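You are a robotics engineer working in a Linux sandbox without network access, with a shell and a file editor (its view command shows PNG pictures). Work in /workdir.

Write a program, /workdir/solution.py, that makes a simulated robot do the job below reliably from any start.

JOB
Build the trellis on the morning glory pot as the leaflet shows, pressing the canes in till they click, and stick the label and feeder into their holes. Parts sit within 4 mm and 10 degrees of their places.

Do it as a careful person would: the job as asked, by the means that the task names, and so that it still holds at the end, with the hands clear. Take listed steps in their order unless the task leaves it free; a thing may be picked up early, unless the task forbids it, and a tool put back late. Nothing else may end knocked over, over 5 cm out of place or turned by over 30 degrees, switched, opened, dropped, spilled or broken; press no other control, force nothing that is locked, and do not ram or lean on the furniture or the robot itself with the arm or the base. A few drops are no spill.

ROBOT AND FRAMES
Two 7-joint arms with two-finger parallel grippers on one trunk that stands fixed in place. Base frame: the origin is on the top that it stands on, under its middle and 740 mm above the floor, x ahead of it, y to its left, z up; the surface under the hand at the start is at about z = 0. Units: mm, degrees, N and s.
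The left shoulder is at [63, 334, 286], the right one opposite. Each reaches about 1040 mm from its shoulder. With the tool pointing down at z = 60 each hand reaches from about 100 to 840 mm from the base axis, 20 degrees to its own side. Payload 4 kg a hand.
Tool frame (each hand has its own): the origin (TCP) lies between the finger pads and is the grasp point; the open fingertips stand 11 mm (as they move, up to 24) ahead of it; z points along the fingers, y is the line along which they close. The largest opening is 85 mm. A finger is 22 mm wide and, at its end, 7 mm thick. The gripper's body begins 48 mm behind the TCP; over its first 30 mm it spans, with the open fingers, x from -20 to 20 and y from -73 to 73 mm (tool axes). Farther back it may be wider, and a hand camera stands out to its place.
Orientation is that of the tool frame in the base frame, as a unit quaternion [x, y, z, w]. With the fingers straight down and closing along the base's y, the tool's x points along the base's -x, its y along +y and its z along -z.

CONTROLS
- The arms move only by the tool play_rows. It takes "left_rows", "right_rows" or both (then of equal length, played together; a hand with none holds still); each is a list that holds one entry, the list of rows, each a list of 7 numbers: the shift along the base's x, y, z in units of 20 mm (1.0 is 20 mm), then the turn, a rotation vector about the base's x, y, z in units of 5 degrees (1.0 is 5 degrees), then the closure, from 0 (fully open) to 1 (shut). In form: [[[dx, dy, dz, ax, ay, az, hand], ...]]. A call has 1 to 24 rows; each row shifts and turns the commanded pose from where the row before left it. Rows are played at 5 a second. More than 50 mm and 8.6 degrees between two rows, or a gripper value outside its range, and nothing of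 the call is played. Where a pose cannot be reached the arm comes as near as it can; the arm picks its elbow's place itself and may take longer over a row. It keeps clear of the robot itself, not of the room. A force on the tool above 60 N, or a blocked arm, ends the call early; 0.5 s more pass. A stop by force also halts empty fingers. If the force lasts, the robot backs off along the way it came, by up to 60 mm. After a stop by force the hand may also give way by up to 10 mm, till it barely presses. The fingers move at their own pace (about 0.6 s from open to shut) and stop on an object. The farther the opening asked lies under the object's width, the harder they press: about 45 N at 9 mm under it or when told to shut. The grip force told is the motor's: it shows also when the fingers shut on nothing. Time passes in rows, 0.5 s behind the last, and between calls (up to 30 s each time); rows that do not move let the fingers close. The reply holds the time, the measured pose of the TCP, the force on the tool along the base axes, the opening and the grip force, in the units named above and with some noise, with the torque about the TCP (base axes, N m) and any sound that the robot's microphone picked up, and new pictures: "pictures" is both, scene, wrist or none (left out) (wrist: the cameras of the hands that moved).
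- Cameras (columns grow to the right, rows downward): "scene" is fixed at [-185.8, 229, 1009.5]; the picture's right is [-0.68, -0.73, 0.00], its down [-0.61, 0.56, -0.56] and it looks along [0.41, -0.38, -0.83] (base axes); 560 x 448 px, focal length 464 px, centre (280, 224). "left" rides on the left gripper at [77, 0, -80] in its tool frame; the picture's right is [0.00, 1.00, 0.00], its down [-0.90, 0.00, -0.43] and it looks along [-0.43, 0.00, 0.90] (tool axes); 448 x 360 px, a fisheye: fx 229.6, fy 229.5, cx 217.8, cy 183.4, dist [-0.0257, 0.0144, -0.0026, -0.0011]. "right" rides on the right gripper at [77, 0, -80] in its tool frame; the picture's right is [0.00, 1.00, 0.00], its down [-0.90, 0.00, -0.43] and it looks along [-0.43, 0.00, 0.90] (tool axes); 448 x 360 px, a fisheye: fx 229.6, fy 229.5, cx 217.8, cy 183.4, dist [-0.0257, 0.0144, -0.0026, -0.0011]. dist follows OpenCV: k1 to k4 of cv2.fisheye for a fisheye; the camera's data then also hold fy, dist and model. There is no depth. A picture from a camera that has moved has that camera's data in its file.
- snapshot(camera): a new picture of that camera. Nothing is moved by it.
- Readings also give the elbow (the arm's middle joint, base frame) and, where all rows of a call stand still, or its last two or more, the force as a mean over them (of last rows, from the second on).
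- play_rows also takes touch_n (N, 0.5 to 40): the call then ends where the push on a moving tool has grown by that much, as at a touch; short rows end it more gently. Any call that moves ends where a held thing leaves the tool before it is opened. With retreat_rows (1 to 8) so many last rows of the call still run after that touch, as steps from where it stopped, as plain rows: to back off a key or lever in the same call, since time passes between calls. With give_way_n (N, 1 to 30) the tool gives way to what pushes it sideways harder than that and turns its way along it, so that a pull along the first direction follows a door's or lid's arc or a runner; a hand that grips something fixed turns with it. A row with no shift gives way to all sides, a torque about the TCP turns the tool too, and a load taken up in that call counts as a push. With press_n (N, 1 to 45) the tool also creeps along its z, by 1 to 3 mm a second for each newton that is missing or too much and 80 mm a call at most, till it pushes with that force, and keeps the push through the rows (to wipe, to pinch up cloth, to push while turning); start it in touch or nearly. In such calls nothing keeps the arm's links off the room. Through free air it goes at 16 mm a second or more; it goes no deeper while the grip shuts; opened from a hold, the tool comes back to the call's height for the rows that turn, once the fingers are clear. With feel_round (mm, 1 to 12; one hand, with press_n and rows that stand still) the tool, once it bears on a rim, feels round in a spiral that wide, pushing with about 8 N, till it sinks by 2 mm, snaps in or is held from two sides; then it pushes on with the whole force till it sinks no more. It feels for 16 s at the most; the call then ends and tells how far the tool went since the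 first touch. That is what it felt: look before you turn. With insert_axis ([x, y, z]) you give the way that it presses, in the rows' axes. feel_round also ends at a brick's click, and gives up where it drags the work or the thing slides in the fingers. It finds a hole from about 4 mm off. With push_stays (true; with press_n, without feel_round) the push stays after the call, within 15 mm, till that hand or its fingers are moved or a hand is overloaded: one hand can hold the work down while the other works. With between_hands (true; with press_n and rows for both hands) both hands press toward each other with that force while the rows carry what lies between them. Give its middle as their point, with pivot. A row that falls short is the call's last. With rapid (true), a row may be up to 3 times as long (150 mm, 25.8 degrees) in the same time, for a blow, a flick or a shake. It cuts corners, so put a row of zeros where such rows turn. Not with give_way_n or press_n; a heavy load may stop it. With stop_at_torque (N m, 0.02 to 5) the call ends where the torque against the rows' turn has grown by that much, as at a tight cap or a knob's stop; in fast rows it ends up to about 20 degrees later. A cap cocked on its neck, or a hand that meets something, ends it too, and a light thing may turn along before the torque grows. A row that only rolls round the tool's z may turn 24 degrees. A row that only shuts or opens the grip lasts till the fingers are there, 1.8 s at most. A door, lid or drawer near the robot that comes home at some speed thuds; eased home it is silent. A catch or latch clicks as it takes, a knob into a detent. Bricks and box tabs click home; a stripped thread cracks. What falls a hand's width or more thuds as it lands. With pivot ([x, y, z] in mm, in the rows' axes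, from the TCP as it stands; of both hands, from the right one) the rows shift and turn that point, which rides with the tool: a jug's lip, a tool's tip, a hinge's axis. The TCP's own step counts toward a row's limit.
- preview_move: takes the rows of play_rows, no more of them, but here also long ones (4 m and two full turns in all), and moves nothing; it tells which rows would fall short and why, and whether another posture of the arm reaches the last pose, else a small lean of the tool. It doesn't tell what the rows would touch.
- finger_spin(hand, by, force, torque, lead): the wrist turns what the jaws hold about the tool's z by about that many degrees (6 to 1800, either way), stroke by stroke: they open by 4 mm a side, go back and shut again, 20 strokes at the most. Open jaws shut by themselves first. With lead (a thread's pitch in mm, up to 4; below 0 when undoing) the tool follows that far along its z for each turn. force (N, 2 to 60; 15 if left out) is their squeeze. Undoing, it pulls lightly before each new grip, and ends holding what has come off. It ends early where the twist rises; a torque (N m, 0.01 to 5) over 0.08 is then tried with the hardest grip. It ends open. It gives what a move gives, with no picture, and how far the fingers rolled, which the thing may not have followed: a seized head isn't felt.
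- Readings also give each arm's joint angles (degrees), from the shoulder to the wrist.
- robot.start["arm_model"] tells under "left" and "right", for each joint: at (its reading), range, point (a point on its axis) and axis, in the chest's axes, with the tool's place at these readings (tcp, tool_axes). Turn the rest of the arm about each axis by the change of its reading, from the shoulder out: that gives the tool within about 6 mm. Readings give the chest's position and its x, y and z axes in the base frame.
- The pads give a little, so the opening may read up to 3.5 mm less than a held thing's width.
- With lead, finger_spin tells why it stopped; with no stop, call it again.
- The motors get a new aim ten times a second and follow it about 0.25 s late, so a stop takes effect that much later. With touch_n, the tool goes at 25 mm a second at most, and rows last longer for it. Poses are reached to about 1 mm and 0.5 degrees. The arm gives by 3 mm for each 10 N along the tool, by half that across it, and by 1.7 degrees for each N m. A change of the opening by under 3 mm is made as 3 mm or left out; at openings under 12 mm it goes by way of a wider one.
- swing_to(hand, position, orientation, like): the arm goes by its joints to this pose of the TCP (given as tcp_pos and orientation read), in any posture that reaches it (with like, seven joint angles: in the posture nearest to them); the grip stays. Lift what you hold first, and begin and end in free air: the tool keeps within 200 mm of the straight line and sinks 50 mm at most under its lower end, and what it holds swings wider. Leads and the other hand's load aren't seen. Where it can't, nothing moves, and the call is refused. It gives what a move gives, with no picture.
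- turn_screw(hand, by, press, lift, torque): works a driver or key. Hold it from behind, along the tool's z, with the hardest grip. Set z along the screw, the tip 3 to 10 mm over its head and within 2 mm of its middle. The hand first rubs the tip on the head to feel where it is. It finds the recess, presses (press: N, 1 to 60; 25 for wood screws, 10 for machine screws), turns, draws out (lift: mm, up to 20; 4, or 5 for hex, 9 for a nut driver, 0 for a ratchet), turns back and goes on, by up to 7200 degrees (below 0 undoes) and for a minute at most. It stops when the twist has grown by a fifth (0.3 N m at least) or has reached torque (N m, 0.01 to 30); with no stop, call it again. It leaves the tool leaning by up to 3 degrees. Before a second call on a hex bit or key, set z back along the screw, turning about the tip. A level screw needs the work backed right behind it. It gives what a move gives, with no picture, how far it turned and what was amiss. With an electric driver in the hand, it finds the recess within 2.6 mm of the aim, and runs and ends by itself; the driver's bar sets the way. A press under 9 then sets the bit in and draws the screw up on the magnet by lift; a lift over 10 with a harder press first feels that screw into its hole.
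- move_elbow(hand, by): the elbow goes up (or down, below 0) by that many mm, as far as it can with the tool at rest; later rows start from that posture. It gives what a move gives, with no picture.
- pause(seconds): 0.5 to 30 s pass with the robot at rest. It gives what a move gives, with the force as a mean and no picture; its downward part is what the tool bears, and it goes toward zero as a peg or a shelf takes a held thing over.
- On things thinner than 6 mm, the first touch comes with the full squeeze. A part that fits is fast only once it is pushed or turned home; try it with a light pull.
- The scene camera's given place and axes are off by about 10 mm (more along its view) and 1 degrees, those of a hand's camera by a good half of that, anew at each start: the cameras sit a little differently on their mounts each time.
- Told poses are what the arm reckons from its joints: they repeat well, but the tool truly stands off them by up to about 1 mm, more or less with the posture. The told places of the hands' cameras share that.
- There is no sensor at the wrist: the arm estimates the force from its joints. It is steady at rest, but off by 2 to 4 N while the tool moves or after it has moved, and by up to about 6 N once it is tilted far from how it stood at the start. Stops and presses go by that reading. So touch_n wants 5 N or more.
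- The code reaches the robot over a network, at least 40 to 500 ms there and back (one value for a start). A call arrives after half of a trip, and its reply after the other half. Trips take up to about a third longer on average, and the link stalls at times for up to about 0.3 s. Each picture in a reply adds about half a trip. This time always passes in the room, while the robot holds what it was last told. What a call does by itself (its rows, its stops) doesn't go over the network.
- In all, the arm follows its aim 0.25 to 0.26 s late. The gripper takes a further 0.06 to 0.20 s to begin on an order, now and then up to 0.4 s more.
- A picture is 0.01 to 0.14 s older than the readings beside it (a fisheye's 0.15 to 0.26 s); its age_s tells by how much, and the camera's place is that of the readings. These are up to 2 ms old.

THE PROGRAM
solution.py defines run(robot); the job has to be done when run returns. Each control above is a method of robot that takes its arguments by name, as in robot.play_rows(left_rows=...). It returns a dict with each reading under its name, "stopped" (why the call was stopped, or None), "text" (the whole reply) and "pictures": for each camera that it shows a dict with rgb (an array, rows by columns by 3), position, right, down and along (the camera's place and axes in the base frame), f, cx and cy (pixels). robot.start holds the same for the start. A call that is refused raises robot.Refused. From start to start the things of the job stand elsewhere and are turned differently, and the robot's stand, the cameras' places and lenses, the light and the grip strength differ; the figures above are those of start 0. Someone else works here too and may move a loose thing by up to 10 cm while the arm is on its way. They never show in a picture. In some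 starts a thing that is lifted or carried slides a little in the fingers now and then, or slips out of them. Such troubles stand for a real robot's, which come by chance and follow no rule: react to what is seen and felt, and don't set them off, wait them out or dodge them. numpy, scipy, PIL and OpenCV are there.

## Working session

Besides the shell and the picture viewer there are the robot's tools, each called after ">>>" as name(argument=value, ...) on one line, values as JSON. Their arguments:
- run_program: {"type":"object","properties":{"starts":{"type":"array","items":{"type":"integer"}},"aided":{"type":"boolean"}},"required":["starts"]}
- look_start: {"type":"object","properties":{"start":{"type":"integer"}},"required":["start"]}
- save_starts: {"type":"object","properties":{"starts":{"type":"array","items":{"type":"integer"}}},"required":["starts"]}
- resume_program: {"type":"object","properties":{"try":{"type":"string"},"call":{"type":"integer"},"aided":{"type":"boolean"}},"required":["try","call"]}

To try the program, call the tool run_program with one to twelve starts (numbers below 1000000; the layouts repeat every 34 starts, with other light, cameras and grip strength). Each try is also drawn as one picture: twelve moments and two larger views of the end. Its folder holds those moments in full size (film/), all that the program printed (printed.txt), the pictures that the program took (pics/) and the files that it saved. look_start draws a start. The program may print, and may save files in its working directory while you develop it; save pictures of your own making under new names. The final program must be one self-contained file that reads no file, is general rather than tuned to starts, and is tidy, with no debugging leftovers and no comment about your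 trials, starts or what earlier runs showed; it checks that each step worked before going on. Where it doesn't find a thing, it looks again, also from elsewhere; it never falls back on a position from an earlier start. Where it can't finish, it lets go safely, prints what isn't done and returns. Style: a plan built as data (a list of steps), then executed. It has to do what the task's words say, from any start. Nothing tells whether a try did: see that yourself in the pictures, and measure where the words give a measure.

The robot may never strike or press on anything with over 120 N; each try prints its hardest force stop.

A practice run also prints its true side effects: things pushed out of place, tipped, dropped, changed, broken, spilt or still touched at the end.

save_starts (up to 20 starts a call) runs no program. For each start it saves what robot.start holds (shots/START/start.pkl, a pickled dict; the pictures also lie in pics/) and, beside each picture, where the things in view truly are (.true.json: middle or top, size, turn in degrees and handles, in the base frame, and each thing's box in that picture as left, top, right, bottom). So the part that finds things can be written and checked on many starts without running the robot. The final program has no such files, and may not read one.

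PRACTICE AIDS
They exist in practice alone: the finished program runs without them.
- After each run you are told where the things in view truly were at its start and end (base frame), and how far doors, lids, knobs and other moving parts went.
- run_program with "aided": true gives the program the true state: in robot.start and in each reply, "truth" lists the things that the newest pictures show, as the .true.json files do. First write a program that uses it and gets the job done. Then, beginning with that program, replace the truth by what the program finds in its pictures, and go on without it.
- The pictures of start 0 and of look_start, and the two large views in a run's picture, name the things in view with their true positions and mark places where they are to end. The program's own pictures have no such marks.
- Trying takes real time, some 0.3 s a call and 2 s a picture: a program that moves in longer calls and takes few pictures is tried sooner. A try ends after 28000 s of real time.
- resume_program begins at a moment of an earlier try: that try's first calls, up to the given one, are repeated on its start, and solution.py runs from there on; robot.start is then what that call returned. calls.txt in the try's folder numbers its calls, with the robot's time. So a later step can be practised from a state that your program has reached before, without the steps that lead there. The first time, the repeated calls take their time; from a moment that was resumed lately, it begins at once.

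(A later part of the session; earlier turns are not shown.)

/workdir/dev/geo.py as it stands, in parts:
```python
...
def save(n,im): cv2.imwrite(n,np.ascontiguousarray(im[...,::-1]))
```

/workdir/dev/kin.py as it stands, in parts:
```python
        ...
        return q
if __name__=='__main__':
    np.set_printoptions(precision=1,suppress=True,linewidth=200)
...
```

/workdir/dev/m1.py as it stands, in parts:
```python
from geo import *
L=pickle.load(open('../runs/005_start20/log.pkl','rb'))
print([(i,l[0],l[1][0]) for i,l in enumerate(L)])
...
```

View /workdir/v/a.png

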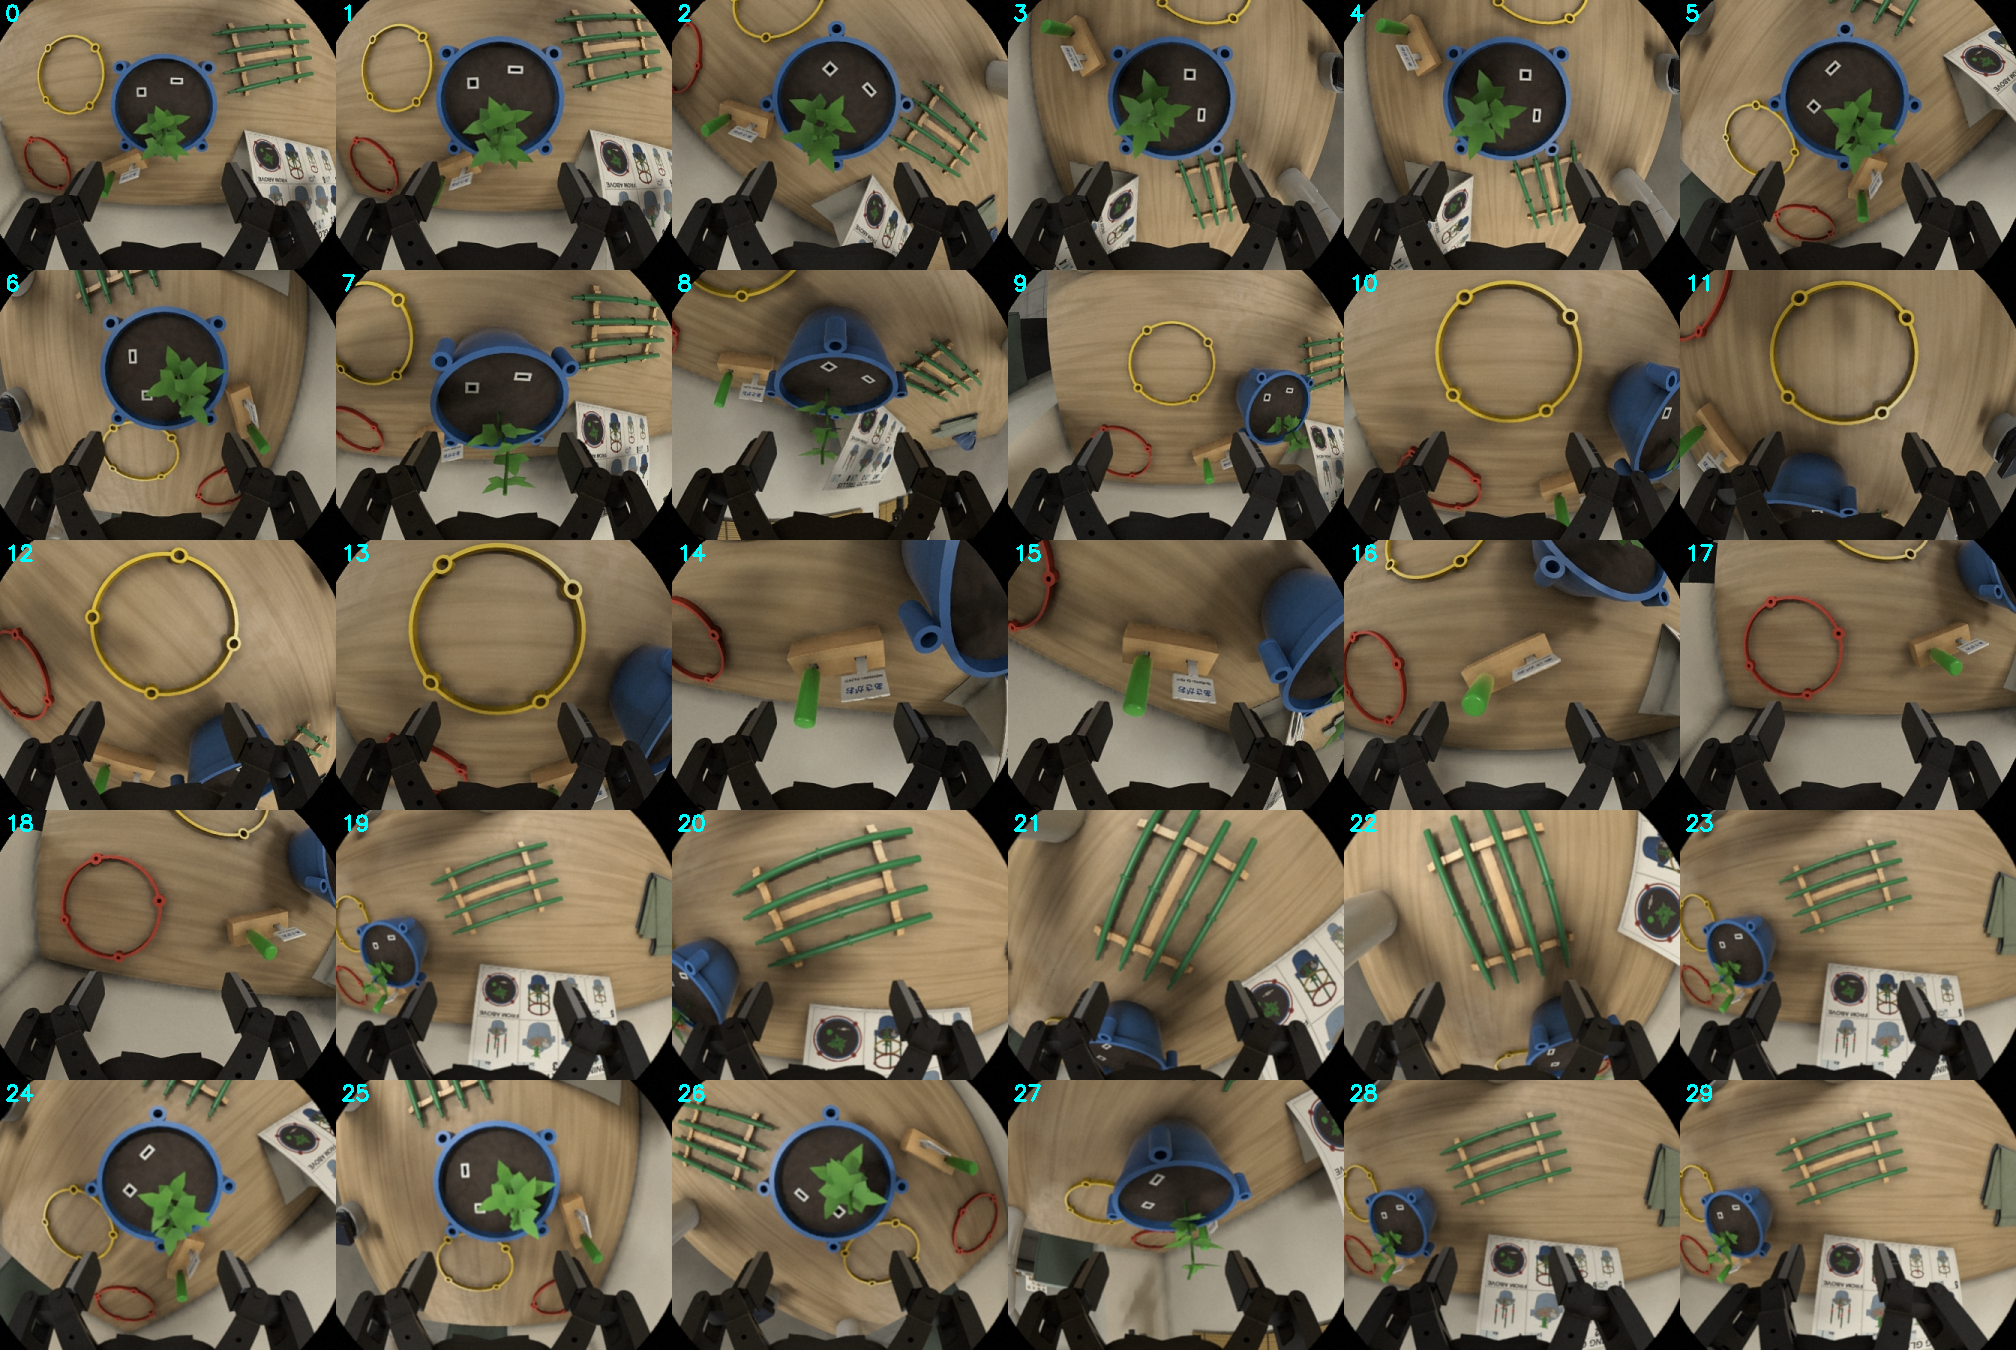

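```bash
cd /workdir/dev; cat > fitlib.py <<'E'
import numpy as np, cv2, pickle
from scipy.spatial.transform import Rotation as Rot
UP=np.array([0,0,1.])
def unit(v): return v/np.linalg.norm(v,axis=-1,keepdims=True)
def rz(d):
    c,s=np.cos(np.radians(d)),np.sin(np.radians(d)); return np.array([[c,-s,0],[s,c,0],[0,0,1.]])
CH={'blue':(-.5,0,1),'white':(.33,.33,.33),'yellow':(.5,.5,-.7),'red':(1,-1,0),'green':(-1,.7,0),'lime':(-.8,1,-.2),'pale':(-.7,0,1)}
class View:
    def __init__(s,pic,hand):
        s.pic=pic; s.hand=hand; s.rgb=pic['rgb']; s.pos=np.array(pic['position'],float)
        s.axes=Rot.from_matrix(np.array([pic['right'],pic['down'],pic['along']])).as_matrix(); s.cache={}
    def pose(s,m):
        return s.pos+m[:3]@s.axes, Rot.from_rotvec(m[3:6],degrees=True).as_matrix()@s.axes
    def project(s,P,m):
        pos,axes=s.pose(m); q=(P-pos)@axes.T; pic=s.pic
        r=np.hypot(q[...,0],q[...,1])+1e-9; t=np.minimum(np.arctan2(r,q[...,2]),1.5); k=pic['dist']; t2=t*t
        td=t*(1+t2*(k[0]+t2*(k[1]+t2*(k[2]+t2*k[3]))))/r
        e=m[6:] if len(m)>6 else (0,0,0)
        return np.stack([pic['cx']+e[1]+(pic['f']+e[0])*td*q[...,0],pic['cy']+e[2]+(pic['fy']+e[0])*td*q[...,1]],-1)
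    def channel(s,n):
        if n not in s.cache: s.cache[n]=cv2.GaussianBlur(s.rgb.astype('f4')@np.float32(CH[n]),(0,0),0.6)
        return s.cache[n]
    def sample(s,n,uv):
        uv=uv.astype('f4'); sh=uv.shape[:-1]; uv=uv.reshape(sh[0],-1,2)
        return cv2.remap(s.channel(n),uv[...,0],uv[...,1],cv2.INTER_CUBIC,borderMode=cv2.BORDER_REPLICATE).reshape(sh)
def circle(c,r,n,sign,a0=0,a1=360):
    a=np.radians(a0+(a1-a0)*(np.arange(n)+.5)/n); d=np.stack([np.cos(a),np.sin(a),0*a],-1)
    return np.stack([c+r*d,np.cross(UP,d),sign*d],1)
def segment(a,b,n,inward):
    f=((np.arange(n)+.5)/n)[:,None]; a=np.asarray(a,float); b=np.asarray(b,float)
    return np.stack([a+(b-a)*f,np.tile(unit(b-a),(n,1)),np.tile(inward,(n,1))],1)
def rect(c,u,v,a,b,sign,n=4,k=.7):
    return np.concatenate([segment(c+s*u*a-k*v*b,c+s*u*a+k*v*b,n,sign*s*u) for s in(1,-1)]+[segment(c+s*v*b-k*u*a,c+s*v*b+k*u*a,n,sign*s*v) for s in(1,-1)])
def rod(a,b,r,n,eye):
    d=unit(b-a); side=unit(np.cross(d,a-eye)); to=np.cross(d,side); dist=(eye-a)@to; sn=r/dist; cs=np.sqrt(1-sn*sn)
    return np.concatenate([segment(a+r*(s*cs*side+sn*to),b+r*(s*cs*side+sn*to),n,-s*side) for s in(1,-1)])
def placed(E,p,R):
    E=E@R.T; E[:,0]+=p; return E
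def normals(v,E,m):
    uv=v.project(E[:,0],m); t=unit(v.project(E[:,0]+.1*E[:,1],m)-uv+1e-9); n=t[:,::-1]*[1,-1]
    n*=np.sign(((v.project(E[:,0]+.1*E[:,2],m)-uv)*n).sum(1))[:,None]
    return uv,n
def inside(v,uv):
    return (uv[:,0]>4)&(uv[:,0]<443)&(uv[:,1]>4)&(uv[:,1]<355)&(np.hypot(uv[:,0]-v.pic['cx'],uv[:,1]-v.pic['cy'])<235)
def fit(model,x,free,views,reaches=(3,2,1.5,1.5),shift=0,prior=None,dbg=None):
    """model(x,i,eye)->list of (tag,channel,E)"""
    x=dict(x)
    keys=[(k,j) for k in free for j in range(np.size(x[k]))] if not isinstance(free,dict) else [(k,j) for k in free for j in free[k]]
    x={k:np.array(v,float,ndmin=1) for k,v in x.items()}
    def parts(x,i): return model(x,i,views[i].pose(x[views[i].hand])[0])
    for it,reach in enumerate(reaches):
        obs=[]
        for i,v in enumerate(views):
            G=[(t,c,*normals(v,E,x[v.hand])) for t,c,E in parts(x,i)]
            sh={}
            if it==0 and shift:
                S=np.mgrid[-shift:shift+1,-shift:shift+1].reshape(2,-1).T
                for t,c,uv,n in G:
                    g=v.sample(c,uv[:,None]+S+n[:,None])-v.sample(c,uv[:,None]+S-n[:,None])
                    sh[t]=sh.get(t,0)+np.clip(g,-20,20)[inside(v,uv)].sum(0)
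                sh={t:S[np.argmax(a)] for t,a in sh.items()}
            U=[];N=[];W=[]
            for t,c,uv,n in G:
                uv=uv+sh.get(t,0); o=np.arange(-reach-1,reach+1.01,.25)
                f=v.sample(c,uv[:,None]+o[:,None]*n[:,None]); g=f[:,6:]-f[:,:-6]; o=o[3:-3]
                k=np.argmax(g,1); ok=(k>0)&(k<len(o)-1); k=np.clip(k,1,len(o)-2); r=np.arange(len(k))
                a,b,cc=g[r,k-1],g[r,k],g[r,k+1]
                off=o[k]+.25*np.clip(.5*(a-cc)/np.minimum(a-2*b+cc,-1e-6),-1,1)
                U.append(uv+off[:,None]*n); N.append(n); W.append(ok*inside(v,uv)*np.clip((b-6)/12,0,1))
            obs.append([np.concatenate(z) for z in(U,N,W)])
        def res(x):
            return np.concatenate([((v.project(np.concatenate([E[:,0] for _,_,E in parts(x,i)]),x[v.hand])-obs[i][0])*obs[i][1]).sum(1) for i,v in enumerate(views)])
        W=np.concatenate([o[2] for o in obs]); r=res(x); J=[]
        for k,j in keys:
            y=dict(x); y[k]=x[k].copy(); y[k][j]+=.01; J.append((res(y)-r)/.01)
        J=np.array(J).T; d=np.zeros(len(keys))
        for sc in ((20,8,4,2,1,1) if it==0 else (1,.7,.5,.5)):
            w=W/(1+((r+J@d)/sc)**2); H=(J.T*w)@J+1e-3*np.eye(len(keys)); d=-np.linalg.solve(H,(J.T*w)@r)
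        for (k,j),e in zip(keys,d): x[k][j]+=e
    r=r+J@d
    if dbg is not None:
        a=0
        for i,o in enumerate(obs):
            rr=r[a:a+len(o[2])]; a+=len(rr); g=o[2]>.5
            dbg.append((o,rr)); print('  view',i,'n',g.sum(),'/',len(g),'mad %.2f'%np.median(abs(rr[g])),end=';')
        print()
    return x,dict(zip(keys,np.sqrt(np.diag(np.linalg.inv(H)))*.4))
def overlay(v,model,x,i,k=3,box=None):
    im=cv2.resize(v.rgb,None,fx=k,fy=k,interpolation=cv2.INTER_CUBIC)
    U=np.concatenate([v.project(E[:,0],x[v.hand]) for _,_,E in model(x,i,v.pose(x[v.hand])[0])])
    for u in U: cv2.circle(im,tuple(np.int32(((u+.5)*k-.5)*8)),8,(255,0,255),-1,cv2.LINE_AA,3)
    return im
E
cat > m2.py <<'E'
from fitlib import *
from geo import save
import sys
np.set_printoptions(precision=2,suppress=True,linewidth=200)
X,Y=np.eye(3)[:2]
def potmodel(x):
    rin,rout,zr=x['rim']; rs,zs,hi,ho=x['sock']; sx,sy,fx,fy,zh=x['holes']; a,b,w,c=x['frames']
    E=[circle(UP*zr,rin,48,1)]+[circle(UP*zr,rout,8,-1,90*k-30,90*k+30) for k in range(4)]
    for k in range(4):
        p=rz(45+90*k)@X*rs+UP*zs
        E+=[circle(p,hi,16,1),circle(p,ho,12,-1,45+90*k-120,45+90*k+120)]
    s=np.array([sx,sy,zh]); f=np.array([fx,fy,zh])
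    F=[rect(s,X,Y,a,b,1),rect(s,X,Y,a+w,b+w,-1),rect(f,X,Y,c,c,1),rect(f,X,Y,c+w,c+w,-1)]
    p=np.array([*x['pot'][:2],0]); R=rz(x['pot'][2])
    return [('pot','blue',placed(np.concatenate(E),p,R)),('pot','white',placed(np.concatenate(F),p,R))]
def hoopmodel(x,n):
    rin,rout,rs,hi,ho=x[n+'_s']; z=12
    E=[circle(UP*z,r,8,s,90*k-33,90*k+33) for k in range(4) for r,s in((rin,1),(rout,-1))]
    for k in range(4):
        p=rz(45+90*k)@X*rs+UP*z
        E+=[circle(p,hi,16,1)]+[circle(p,ho,6,-1,45+90*k+o-55,45+90*k+o+55) for o in(0,180)]
    return [(n,n,placed(np.concatenate(E),np.array([*x[n][:2],0]),rz(x[n][2])))]
R={}
for st,ye,re in((20,[345,-135,170],[605,-288,-26]),(5,[314,-155,2],[603,-333,-93])):
    L=pickle.load(open(f'../runs/005_start{st}/log.pkl','rb'))
    idx=[i for i,l in enumerate(L) if l[0] in('pot','yellow','red') and i not in(4,23)]
    views=[View(L[i][2],L[i][1]) for i in idx]; names=[L[i][0] for i in idx]
    def model(x,i,eye): return potmodel(x) if names[i]=='pot' else hoopmodel(x,names[i])
    x=dict(left=np.zeros(9),right=np.zeros(9),pot=[405,90,0],yellow=ye,red=re,rim=[77,83,110],sock=[94,108,6.5,10.5],holes=[-45,22,-25,-40,95],frames=[2.5,6,2.5,4],yellow_s=[91.5,96.5,94,7,11],red_s=[91.5,96.5,94,4.5,11])
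    fr={'left':range(6),'right':range(6),'pot':range(3),'yellow':range(3),'red':range(3),'rim':[2],'sock':[1]}
    x,sd=fit(model,x,fr,views,(4,3,2),shift=14)
    fr.update(rim=range(3),sock=range(4),holes=range(5))
    x,sd=fit(model,x,fr,views,(4,4,3,2),shift=3)
    fr.update(frames=range(4),yellow_s=range(5),red_s=range(5))
    x,sd=fit(model,x,fr,views,(2,2,1.5,1.5),dbg=[])
    for k in x: print(k,x[k])
    R[st]=x
    fr.update(left=range(9),right=range(9))
    y,sd=fit(model,x,fr,views,(2,1.5,1.5),dbg=[])
    for k in y: print('   ',k,y[k])
    if st==20: save('../v/a.png',np.vstack([np.hstack([overlay(views[i],model,x,i,2)[:520,130:770] for i in r]) for r in((1,3,6),(7,9,13))]))
pickle.dump(R,open('cal005.pkl','wb'))
E
time python3 m2.py
```

```text
  view 0 n 243 / 256 mad 0.16;  view 1 n 243 / 256 mad 0.16;  view 2 n 233 / 256 mad 0.23;  view 3 n 251 / 256 mad 0.16;  view 4 n 247 / 256 mad 0.18;  view 5 n 243 / 256 mad 0.22;  view 6 n 247 / 256 mad 0.20;  view 7 n 238 / 256 mad 0.21;  view 8 n 176 / 176 mad 0.27;  view 9 n 176 / 176 mad 0.16;  view 10 n 176 / 176 mad 0.25;  view 11 n 176 / 176 mad 0.14;  view 12 n 175 / 176 mad 0.18;  view 13 n 166 / 176 mad 0.15;  view 14 n 167 / 176 mad 0.16;  view 15 n 241 / 256 mad 0.59;  view 16 n 245 / 256 mad 0.23;  view 17 n 237 / 256 mad 0.89;  view 18 n 221 / 256 mad 0.37;
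left [ 2.81  2.34  0.4  -0.16 -0.16 -0.93  0.    0.    0.  ]
right [ 1.19  6.53  0.59 -0.33  0.35  0.35  0.    0.    0.  ]
pot [404.79  89.38  -0.09]
yellow [ 344.71 -135.77  169.6 ]
red [ 604.42 -288.71  -26.39]
rim [ 77.49  84.82 115.59]
sock [ 93.85 115.56   5.54  10.5 ]
holes [-42.04  19.91 -24.12 -35.98 101.08]
frames [2.03 6.55 3.38 4.36]
yellow_s [91.28 96.55 94.    6.17 10.56]
red_s [90.75 96.5  93.88  3.26 10.53]
  view 0 n 243 / 256 mad 0.17;  view 1 n 243 / 256 mad 0.16;  view 2 n 233 / 256 mad 0.22;  view 3 n 252 / 256 mad 0.15;  view 4 n 246 / 256 mad 0.16;  view 5 n 243 / 256 mad 0.21;  view 6 n 247 / 256 mad 0.20;  view 7 n 238 / 256 mad 0.20;  view 8 n 176 / 176 mad 0.26;  view 9 n 176 / 176 mad 0.17;  view 10 n 176 / 176 mad 0.24;  view 11 n 176 / 176 mad 0.14;  view 12 n 174 / 176 mad 0.18;  view 13 n 167 / 176 mad 0.16;  view 14 n 167 / 176 mad 0.16;  view 15 n 241 / 256 mad 0.63;  view 16 n 245 / 256 mad 0.23;  view 17 n 239 / 256 mad 0.87;  view 18 n 220 / 256 mad 0.41;
    left [ 2.95  3.46 -2.36  0.86 -0.04 -0.93  2.04 -0.32  4.88]
    right [ 1.22  6.49  1.17 -0.32  0.27  0.34 -1.11  0.37 -0.15]
    pot [404.79  89.38  -0.11]
    yellow [ 344.7  -135.79  169.59]
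    red [ 604.46 -289.12  -26.43]
    rim [ 77.62  84.96 115.8 ]
    sock [ 94.03 115.73   5.55  10.52]
    holes [-42.12  19.92 -24.16 -36.06 101.23]
    frames [2.03 6.56 3.39 4.37]
    yellow_s [91.52 96.83 94.25  6.19 10.59]
    red_s [91.11 96.88 94.25  3.29 10.55]
  view 0 n 242 / 256 mad 0.22;  view 1 n 242 / 256 mad 0.19;  view 2 n 242 / 256 mad 0.20;  view 3 n 254 / 256 mad 0.19;  view 4 n 247 / 256 mad 0.17;  view 5 n 241 / 256 mad 0.24;  view 6 n 245 / 256 mad 0.26;  view 7 n 239 / 256 mad 0.30;  view 8 n 176 / 176 mad 0.38;  view 9 n 176 / 176 mad 0.20;  view 10 n 176 / 176 mad 0.17;  view 11 n 176 / 176 mad 0.18;  view 12 n 176 / 176 mad 0.24;  view 13 n 174 / 176 mad 0.21;  view 14 n 172 / 176 mad 0.20;  view 15 n 174 / 256 mad 0.78;  view 16 n 243 / 256 mad 0.30;  view 17 n 246 / 256 mad 0.42;  view 18 n 209 / 256 mad 0.61;
left [-0.16  1.33 -4.48 -0.21 -0.91 -0.43  0.    0.    0.  ]
right [-4.66  7.35 -8.94  0.36  0.14 -0.56  0.    0.    0.  ]
pot [404.85  88.4   -0.28]
yellow [ 313.56 -156.33    1.49]
red [ 602.23 -334.27  -92.97]
rim [ 77.01  84.7  116.2 ]
sock [ 93.57 116.18   5.17  10.61]
holes [-41.89  19.82 -23.95 -35.89 101.61]
frames [1.69 6.17 4.12 3.93]
yellow_s [90.96 96.88 94.06  5.68 10.89]
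red_s [90.13 96.73 93.77  3.15 10.71]
  view 0 n 242 / 256 mad 0.22;  view 1 n 242 / 256 mad 0.19;  view 2 n 242 / 256 mad 0.18;  view 3 n 254 / 256 mad 0.19;  view 4 n 247 / 256 mad 0.17;  view 5 n 242 / 256 mad 0.26;  view 6 n 245 / 256 mad 0.25;  view 7 n 238 / 256 mad 0.30;  view 8 n 176 / 176 mad 0.33;  view 9 n 176 / 176 mad 0.19;  view 10 n 176 / 176 mad 0.17;  view 11 n 176 / 176 mad 0.20;  view 12 n 176 / 176 mad 0.23;  view 13 n 174 / 176 mad 0.23;  view 14 n 171 / 176 mad 0.21;  view 15 n 168 / 256 mad 0.78;  view 16 n 242 / 256 mad 0.27;  view 17 n 246 / 256 mad 0.41;  view 18 n 218 / 256 mad 0.47;
    left [ -2.09   1.75  -5.13  -0.09   3.28  -0.15   0.   -18.33   0.74]
    right [-4.83  7.4  -8.53  0.44  0.24 -0.53 -1.23 -0.53  0.13]
    pot [404.89  88.4   -0.24]
    yellow [ 313.57 -156.32    1.53]
    red [ 602.33 -334.26  -92.95]
    rim [ 77.22  84.94 116.48]
    sock [ 93.84 116.46   5.2   10.64]
    holes [-42.06  19.85 -24.08 -36.02 101.89]
    frames [1.69 6.2  4.13 3.94]
    yellow_s [91.33 97.28 94.44  5.71 10.95]
    red_s [90.49 97.12 94.19  3.13 10.74]
real	0m19.260s
user	0m22.198s
sys	0m0.164s
```

View /workdir/v/a.png

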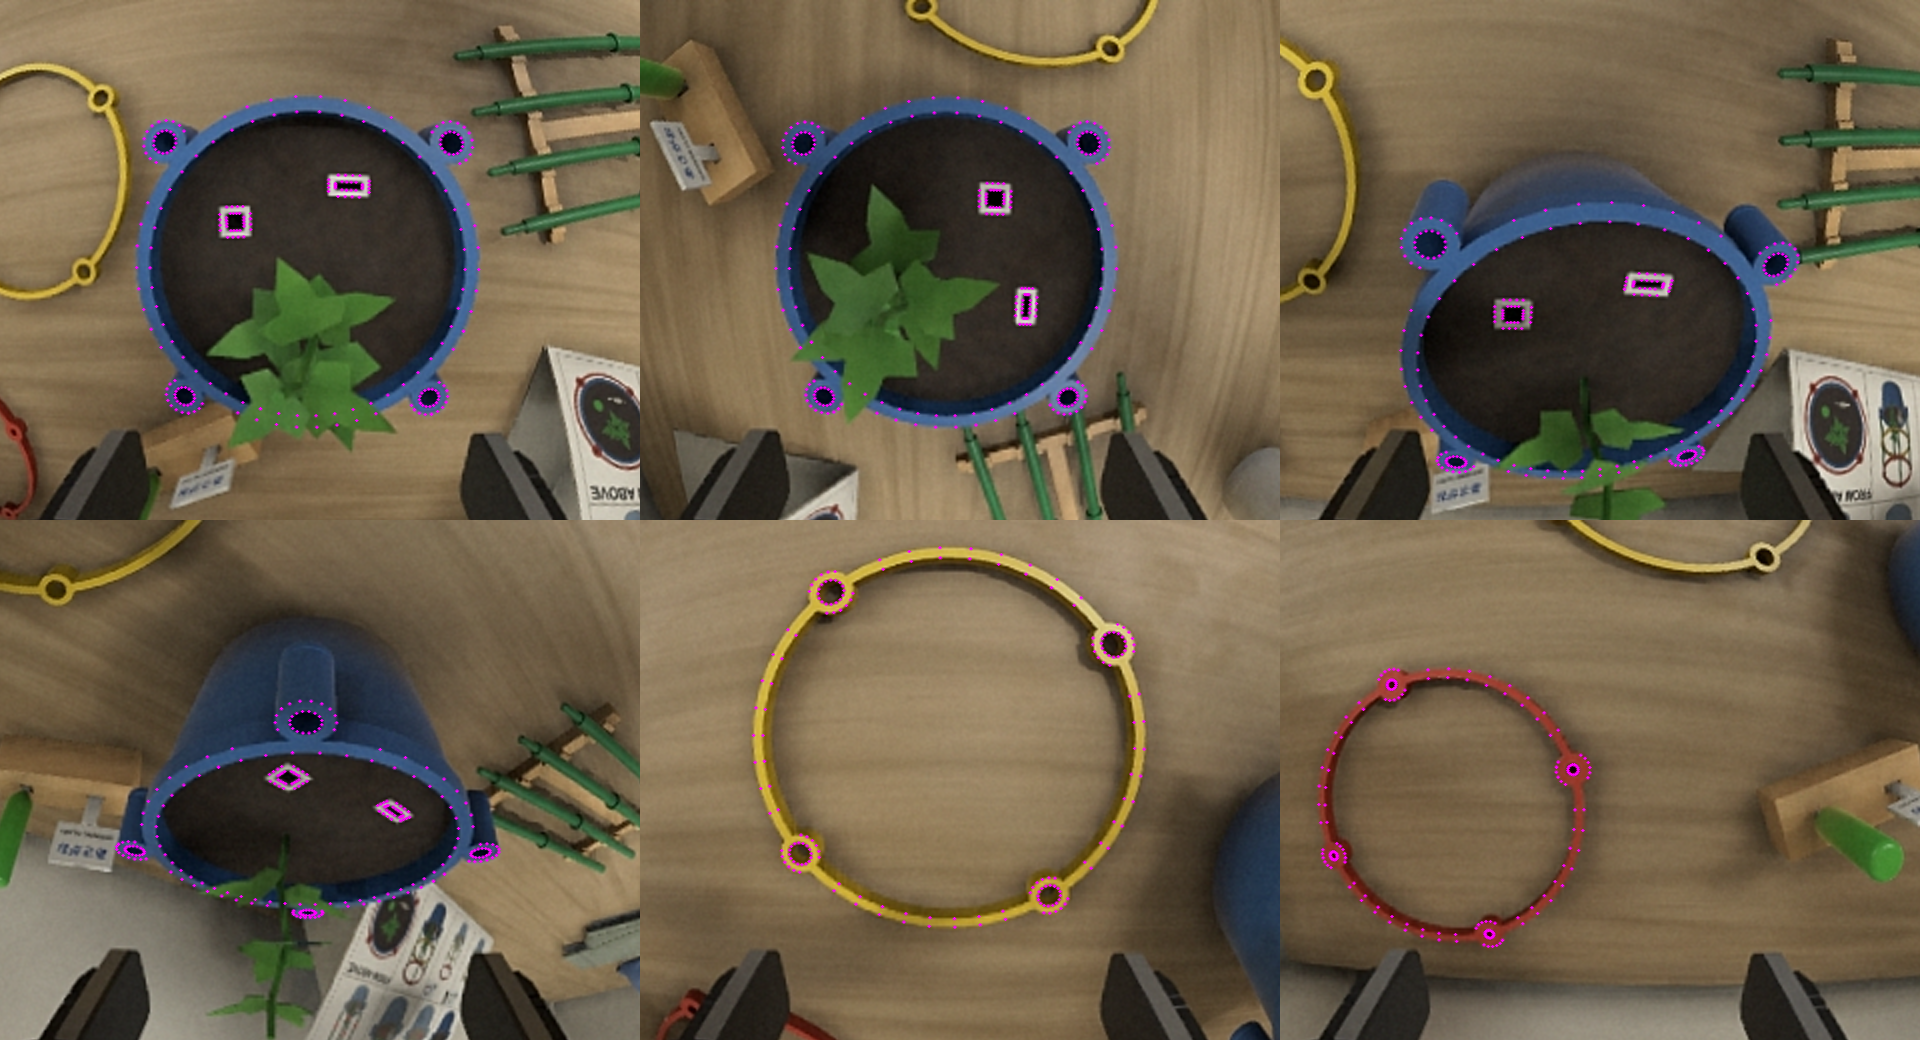

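```bash
cd /workdir/dev; cat > m3.py <<'E'
from fitlib import *
from geo import save
R=pickle.load(open('cal005.pkl','rb'))
def plane(v,m,o,u,w,ur,wr,res,st=10):
    a=np.arange(ur[0],ur[1],res); b=np.arange(wr[1],wr[0],-res)
    P=o+a[None,:,None]*u+b[:,None,None]*w; uv=v.project(P,m).astype('f4')
    im=cv2.remap(v.rgb,uv[...,0],uv[...,1],cv2.INTER_CUBIC); im=(255*(im/255.)**.75).astype('u1')
    for i in range(int(np.ceil(ur[0]/st))*st,ur[1],st):
        for j in range(int(np.ceil(wr[0]/st))*st,wr[1],st):
            p=(int(round((i-ur[0])/res)),int(round((wr[1]-j)/res))); cv2.circle(im,p,1,(255,0,255),-1)
            if j==int(np.ceil(wr[0]/st))*st+st and i%(2*st)==0: cv2.putText(im,str(i),(p[0]-8,im.shape[0]-4),0,.4,(0,255,255))
            if i==int(np.ceil(ur[0]/st))*st and j%(2*st)==0: cv2.putText(im,str(j),(2,p[1]+4),0,.4,(0,255,255))
    return im
if __name__=='__main__':
    L=pickle.load(open('../runs/005_start20/log.pkl','rb')); x=R[20]; V=[View(l[2],l[1]) for l in L]
    X,Y=np.eye(3)[:2]
    a=plane(V[20],x['left'],np.array([307,345,17.]),rz(18)@Y,-rz(18)@X,(-160,160),(-70,60),.2)
    u=rz(-64)@X
    b=[plane(V[i],x['right'],np.array([577,-11.5,0.]),u,UP,(-70,70),(0,130),.25) for i in(14,15)]
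    c=plane(V[8],x['right'],np.array([405,89.5,0.]),rz(-45)@X,UP,(-120,120),(-10,250),.5)
    save('../v/a.png',np.vstack([a,np.hstack(b+[c])]))
E
python3 m3.py
```

```text
(no output)
```

View /workdir/v/a.png

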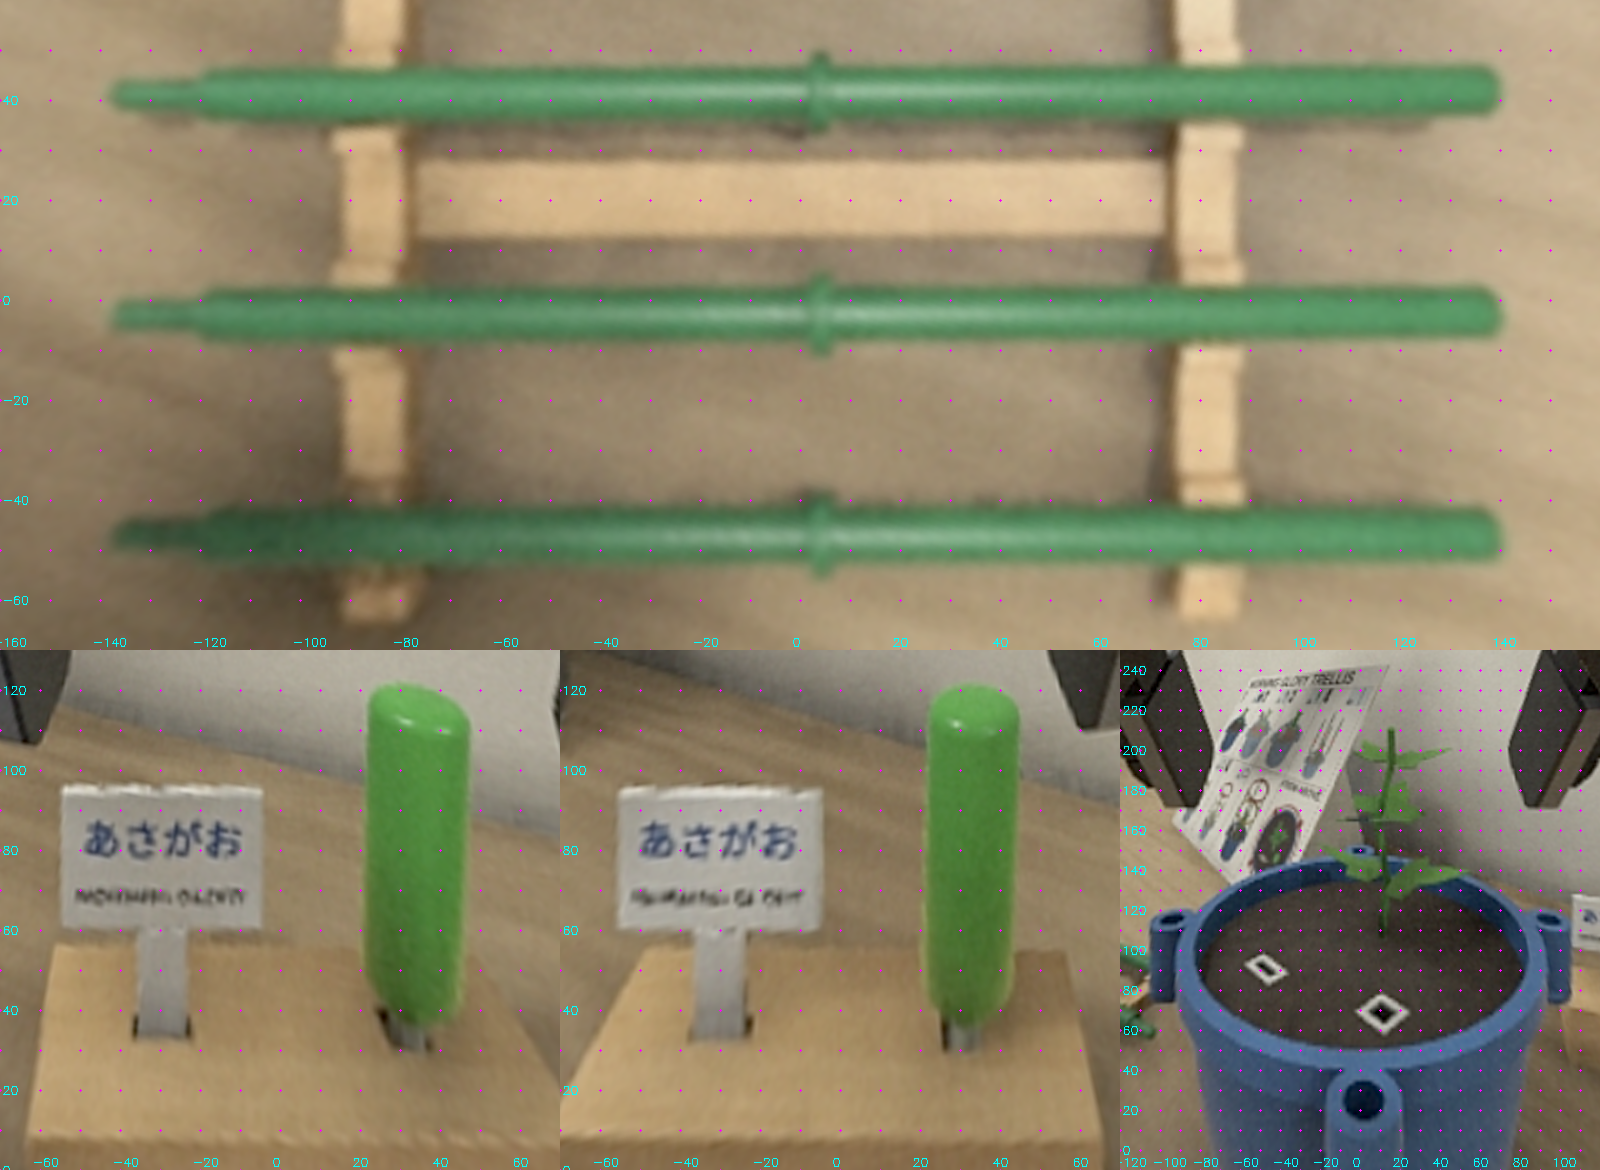

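```bash
cd /workdir/dev; cat > m4.py <<'E'
from fitlib import *
from geo import save
R=pickle.load(open('cal005.pkl','rb'))
outs=[]
for st in (20,5):
    L=pickle.load(open(f'../runs/005_start{st}/log.pkl','rb')); x=R[st]; V=[View(l[2],l[1]) for l in L]
    g=np.mgrid[-60:90:1.,-75:75:1.,104:220:1.5].transpose(1,2,3,0); P=g+[*x['pot'][:2],0]
    ok=np.zeros(g.shape[:3],int); n=0
    for i in (0,1,2,3,5,6,7,8,9):
        v=V[i]; f=v.rgb.astype('f4'); m=((f[...,1]>1.12*f[...,0])&(f[...,1]>1.2*f[...,2])).astype('u1')
        uv=v.project(P.reshape(len(P),-1,3),x['right']).astype('f4')
        ok+=cv2.remap(m,uv[...,0],uv[...,1],cv2.INTER_NEAREST).reshape(ok.shape); n+=1
    occ=ok>=n
    H=np.where(occ,g[...,2],0).max(2)
    im=cv2.applyColorMap(np.clip((H-110)*2.5,0,255).astype('u1'),cv2.COLORMAP_JET)[...,::-1]*(H>0)[...,None]
    im=cv2.resize(im[::-1,::-1].astype('u1'),None,fx=4,fy=4,interpolation=0)
    for a in range(-60,90,10):
        for b in range(-70,75,10): cv2.circle(im,((74-b)*4+2,(89-a)*4+2),3 if a==b==0 else 1,(255,255,255),-1)
    for a,b in((-42,20),(-24,-36)): cv2.circle(im,((74-b)*4+2,(89-a)*4+2),8,(255,0,255),1)
    outs.append(im)
    for z0,z1 in((104,130),(130,155),(155,185),(185,220)):
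        Q=g[occ&(g[...,2]>=z0)&(g[...,2]<z1)]
        if len(Q): print(st,z0,z1,Q.min(0),Q.max(0),cv2.minEnclosingCircle(Q[:,:2].astype('f4')))
save('../v/a.png',np.hstack(outs))
E
python3 m4.py; cat > m5.py <<'E'
import json,numpy as np
for s in range(34):
    T={}
    for c in ['scene','left','right']:
        for t in json.load(open(f'../shots/{s}/pics/000_{c}.true.json'))['things']: T[(t['name'],tuple(t['centre']))]=t
    json.dump(list(T.values()),open(f'../shots/{s}/truth.json','w'))
    if len([1 for k in T if k[0]=='green cane'])!=4: print(s,'canes',[k for k in T if k[0]=='green cane'])
    print(s,sorted(set(t['tilt'] for t in T.values() if t['name']=='plant feeder')),sorted(set(t['tilt'] for t in T.values() if t['name']=='plant label')),end='; ')
E
python3 m5.py
```

```text
20 104 130 [  4. -22. 104.] [ 59.   26.  129.5] ((30.288135528564453, -0.4576271176338196), 30.557146072387695)
20 130 155 [-11. -43. 131.] [ 52.   36.  153.5] ((17.0, -3.5), 41.28266143798828)
20 155 185 [-16. -16. 155.] [ 58.   28.  183.5] ((21.0, 4.5), 39.386009216308594)
20 185 220 [  3. -25. 185.] [ 45.   29.  210.5] ((30.561538696289062, 1.5427350997924805), 27.565431594848633)
5 104 130 [  4. -22. 104.] [ 59.   28.  129.5] ((29.73330307006836, 1.2369624376296997), 30.550556182861328)
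5 130 155 [-11. -43. 131.] [ 55.   35.  153.5] ((18.974576950073242, -3.237288236618042), 40.37867736816406)
5 155 185 [-12. -16. 155.] [ 58.   28.  183.5] ((23.0, 3.5), 37.513431549072266)
5 185 220 [  4. -25. 185.] [ 45.  28. 209.] ((30.63819122314453, 1.1356784105300903), 26.898916244506836)
0 [2] [0]; 1 [2] [0]; 2 [2] [0]; 3 [2] [0]; 4 [2] [0]; 5 [2] [0]; 6 [2] [0]; 7 [2] [0]; 8 [2] [0]; 9 [2] [0]; 10 [2] [0]; 11 [2] [0]; 12 [2] [0]; 13 [2] [0]; 14 [2] [0]; 15 [2] [0]; 16 [2] [0]; 17 [2] [0]; 18 [2] [0]; 19 [2] [0]; 20 [2] [0]; 21 [2] [0]; 22 [2] [0]; 23 [2] [0]; 24 [2] [0]; 25 [2] [0]; 26 [2] [0]; 27 [2] [0]; 28 [2] [0]; 29 [2] [0]; 30 [2] [0]; 31 [2] [0]; 32 [2] [0]; 33 [2] [0]; 
```

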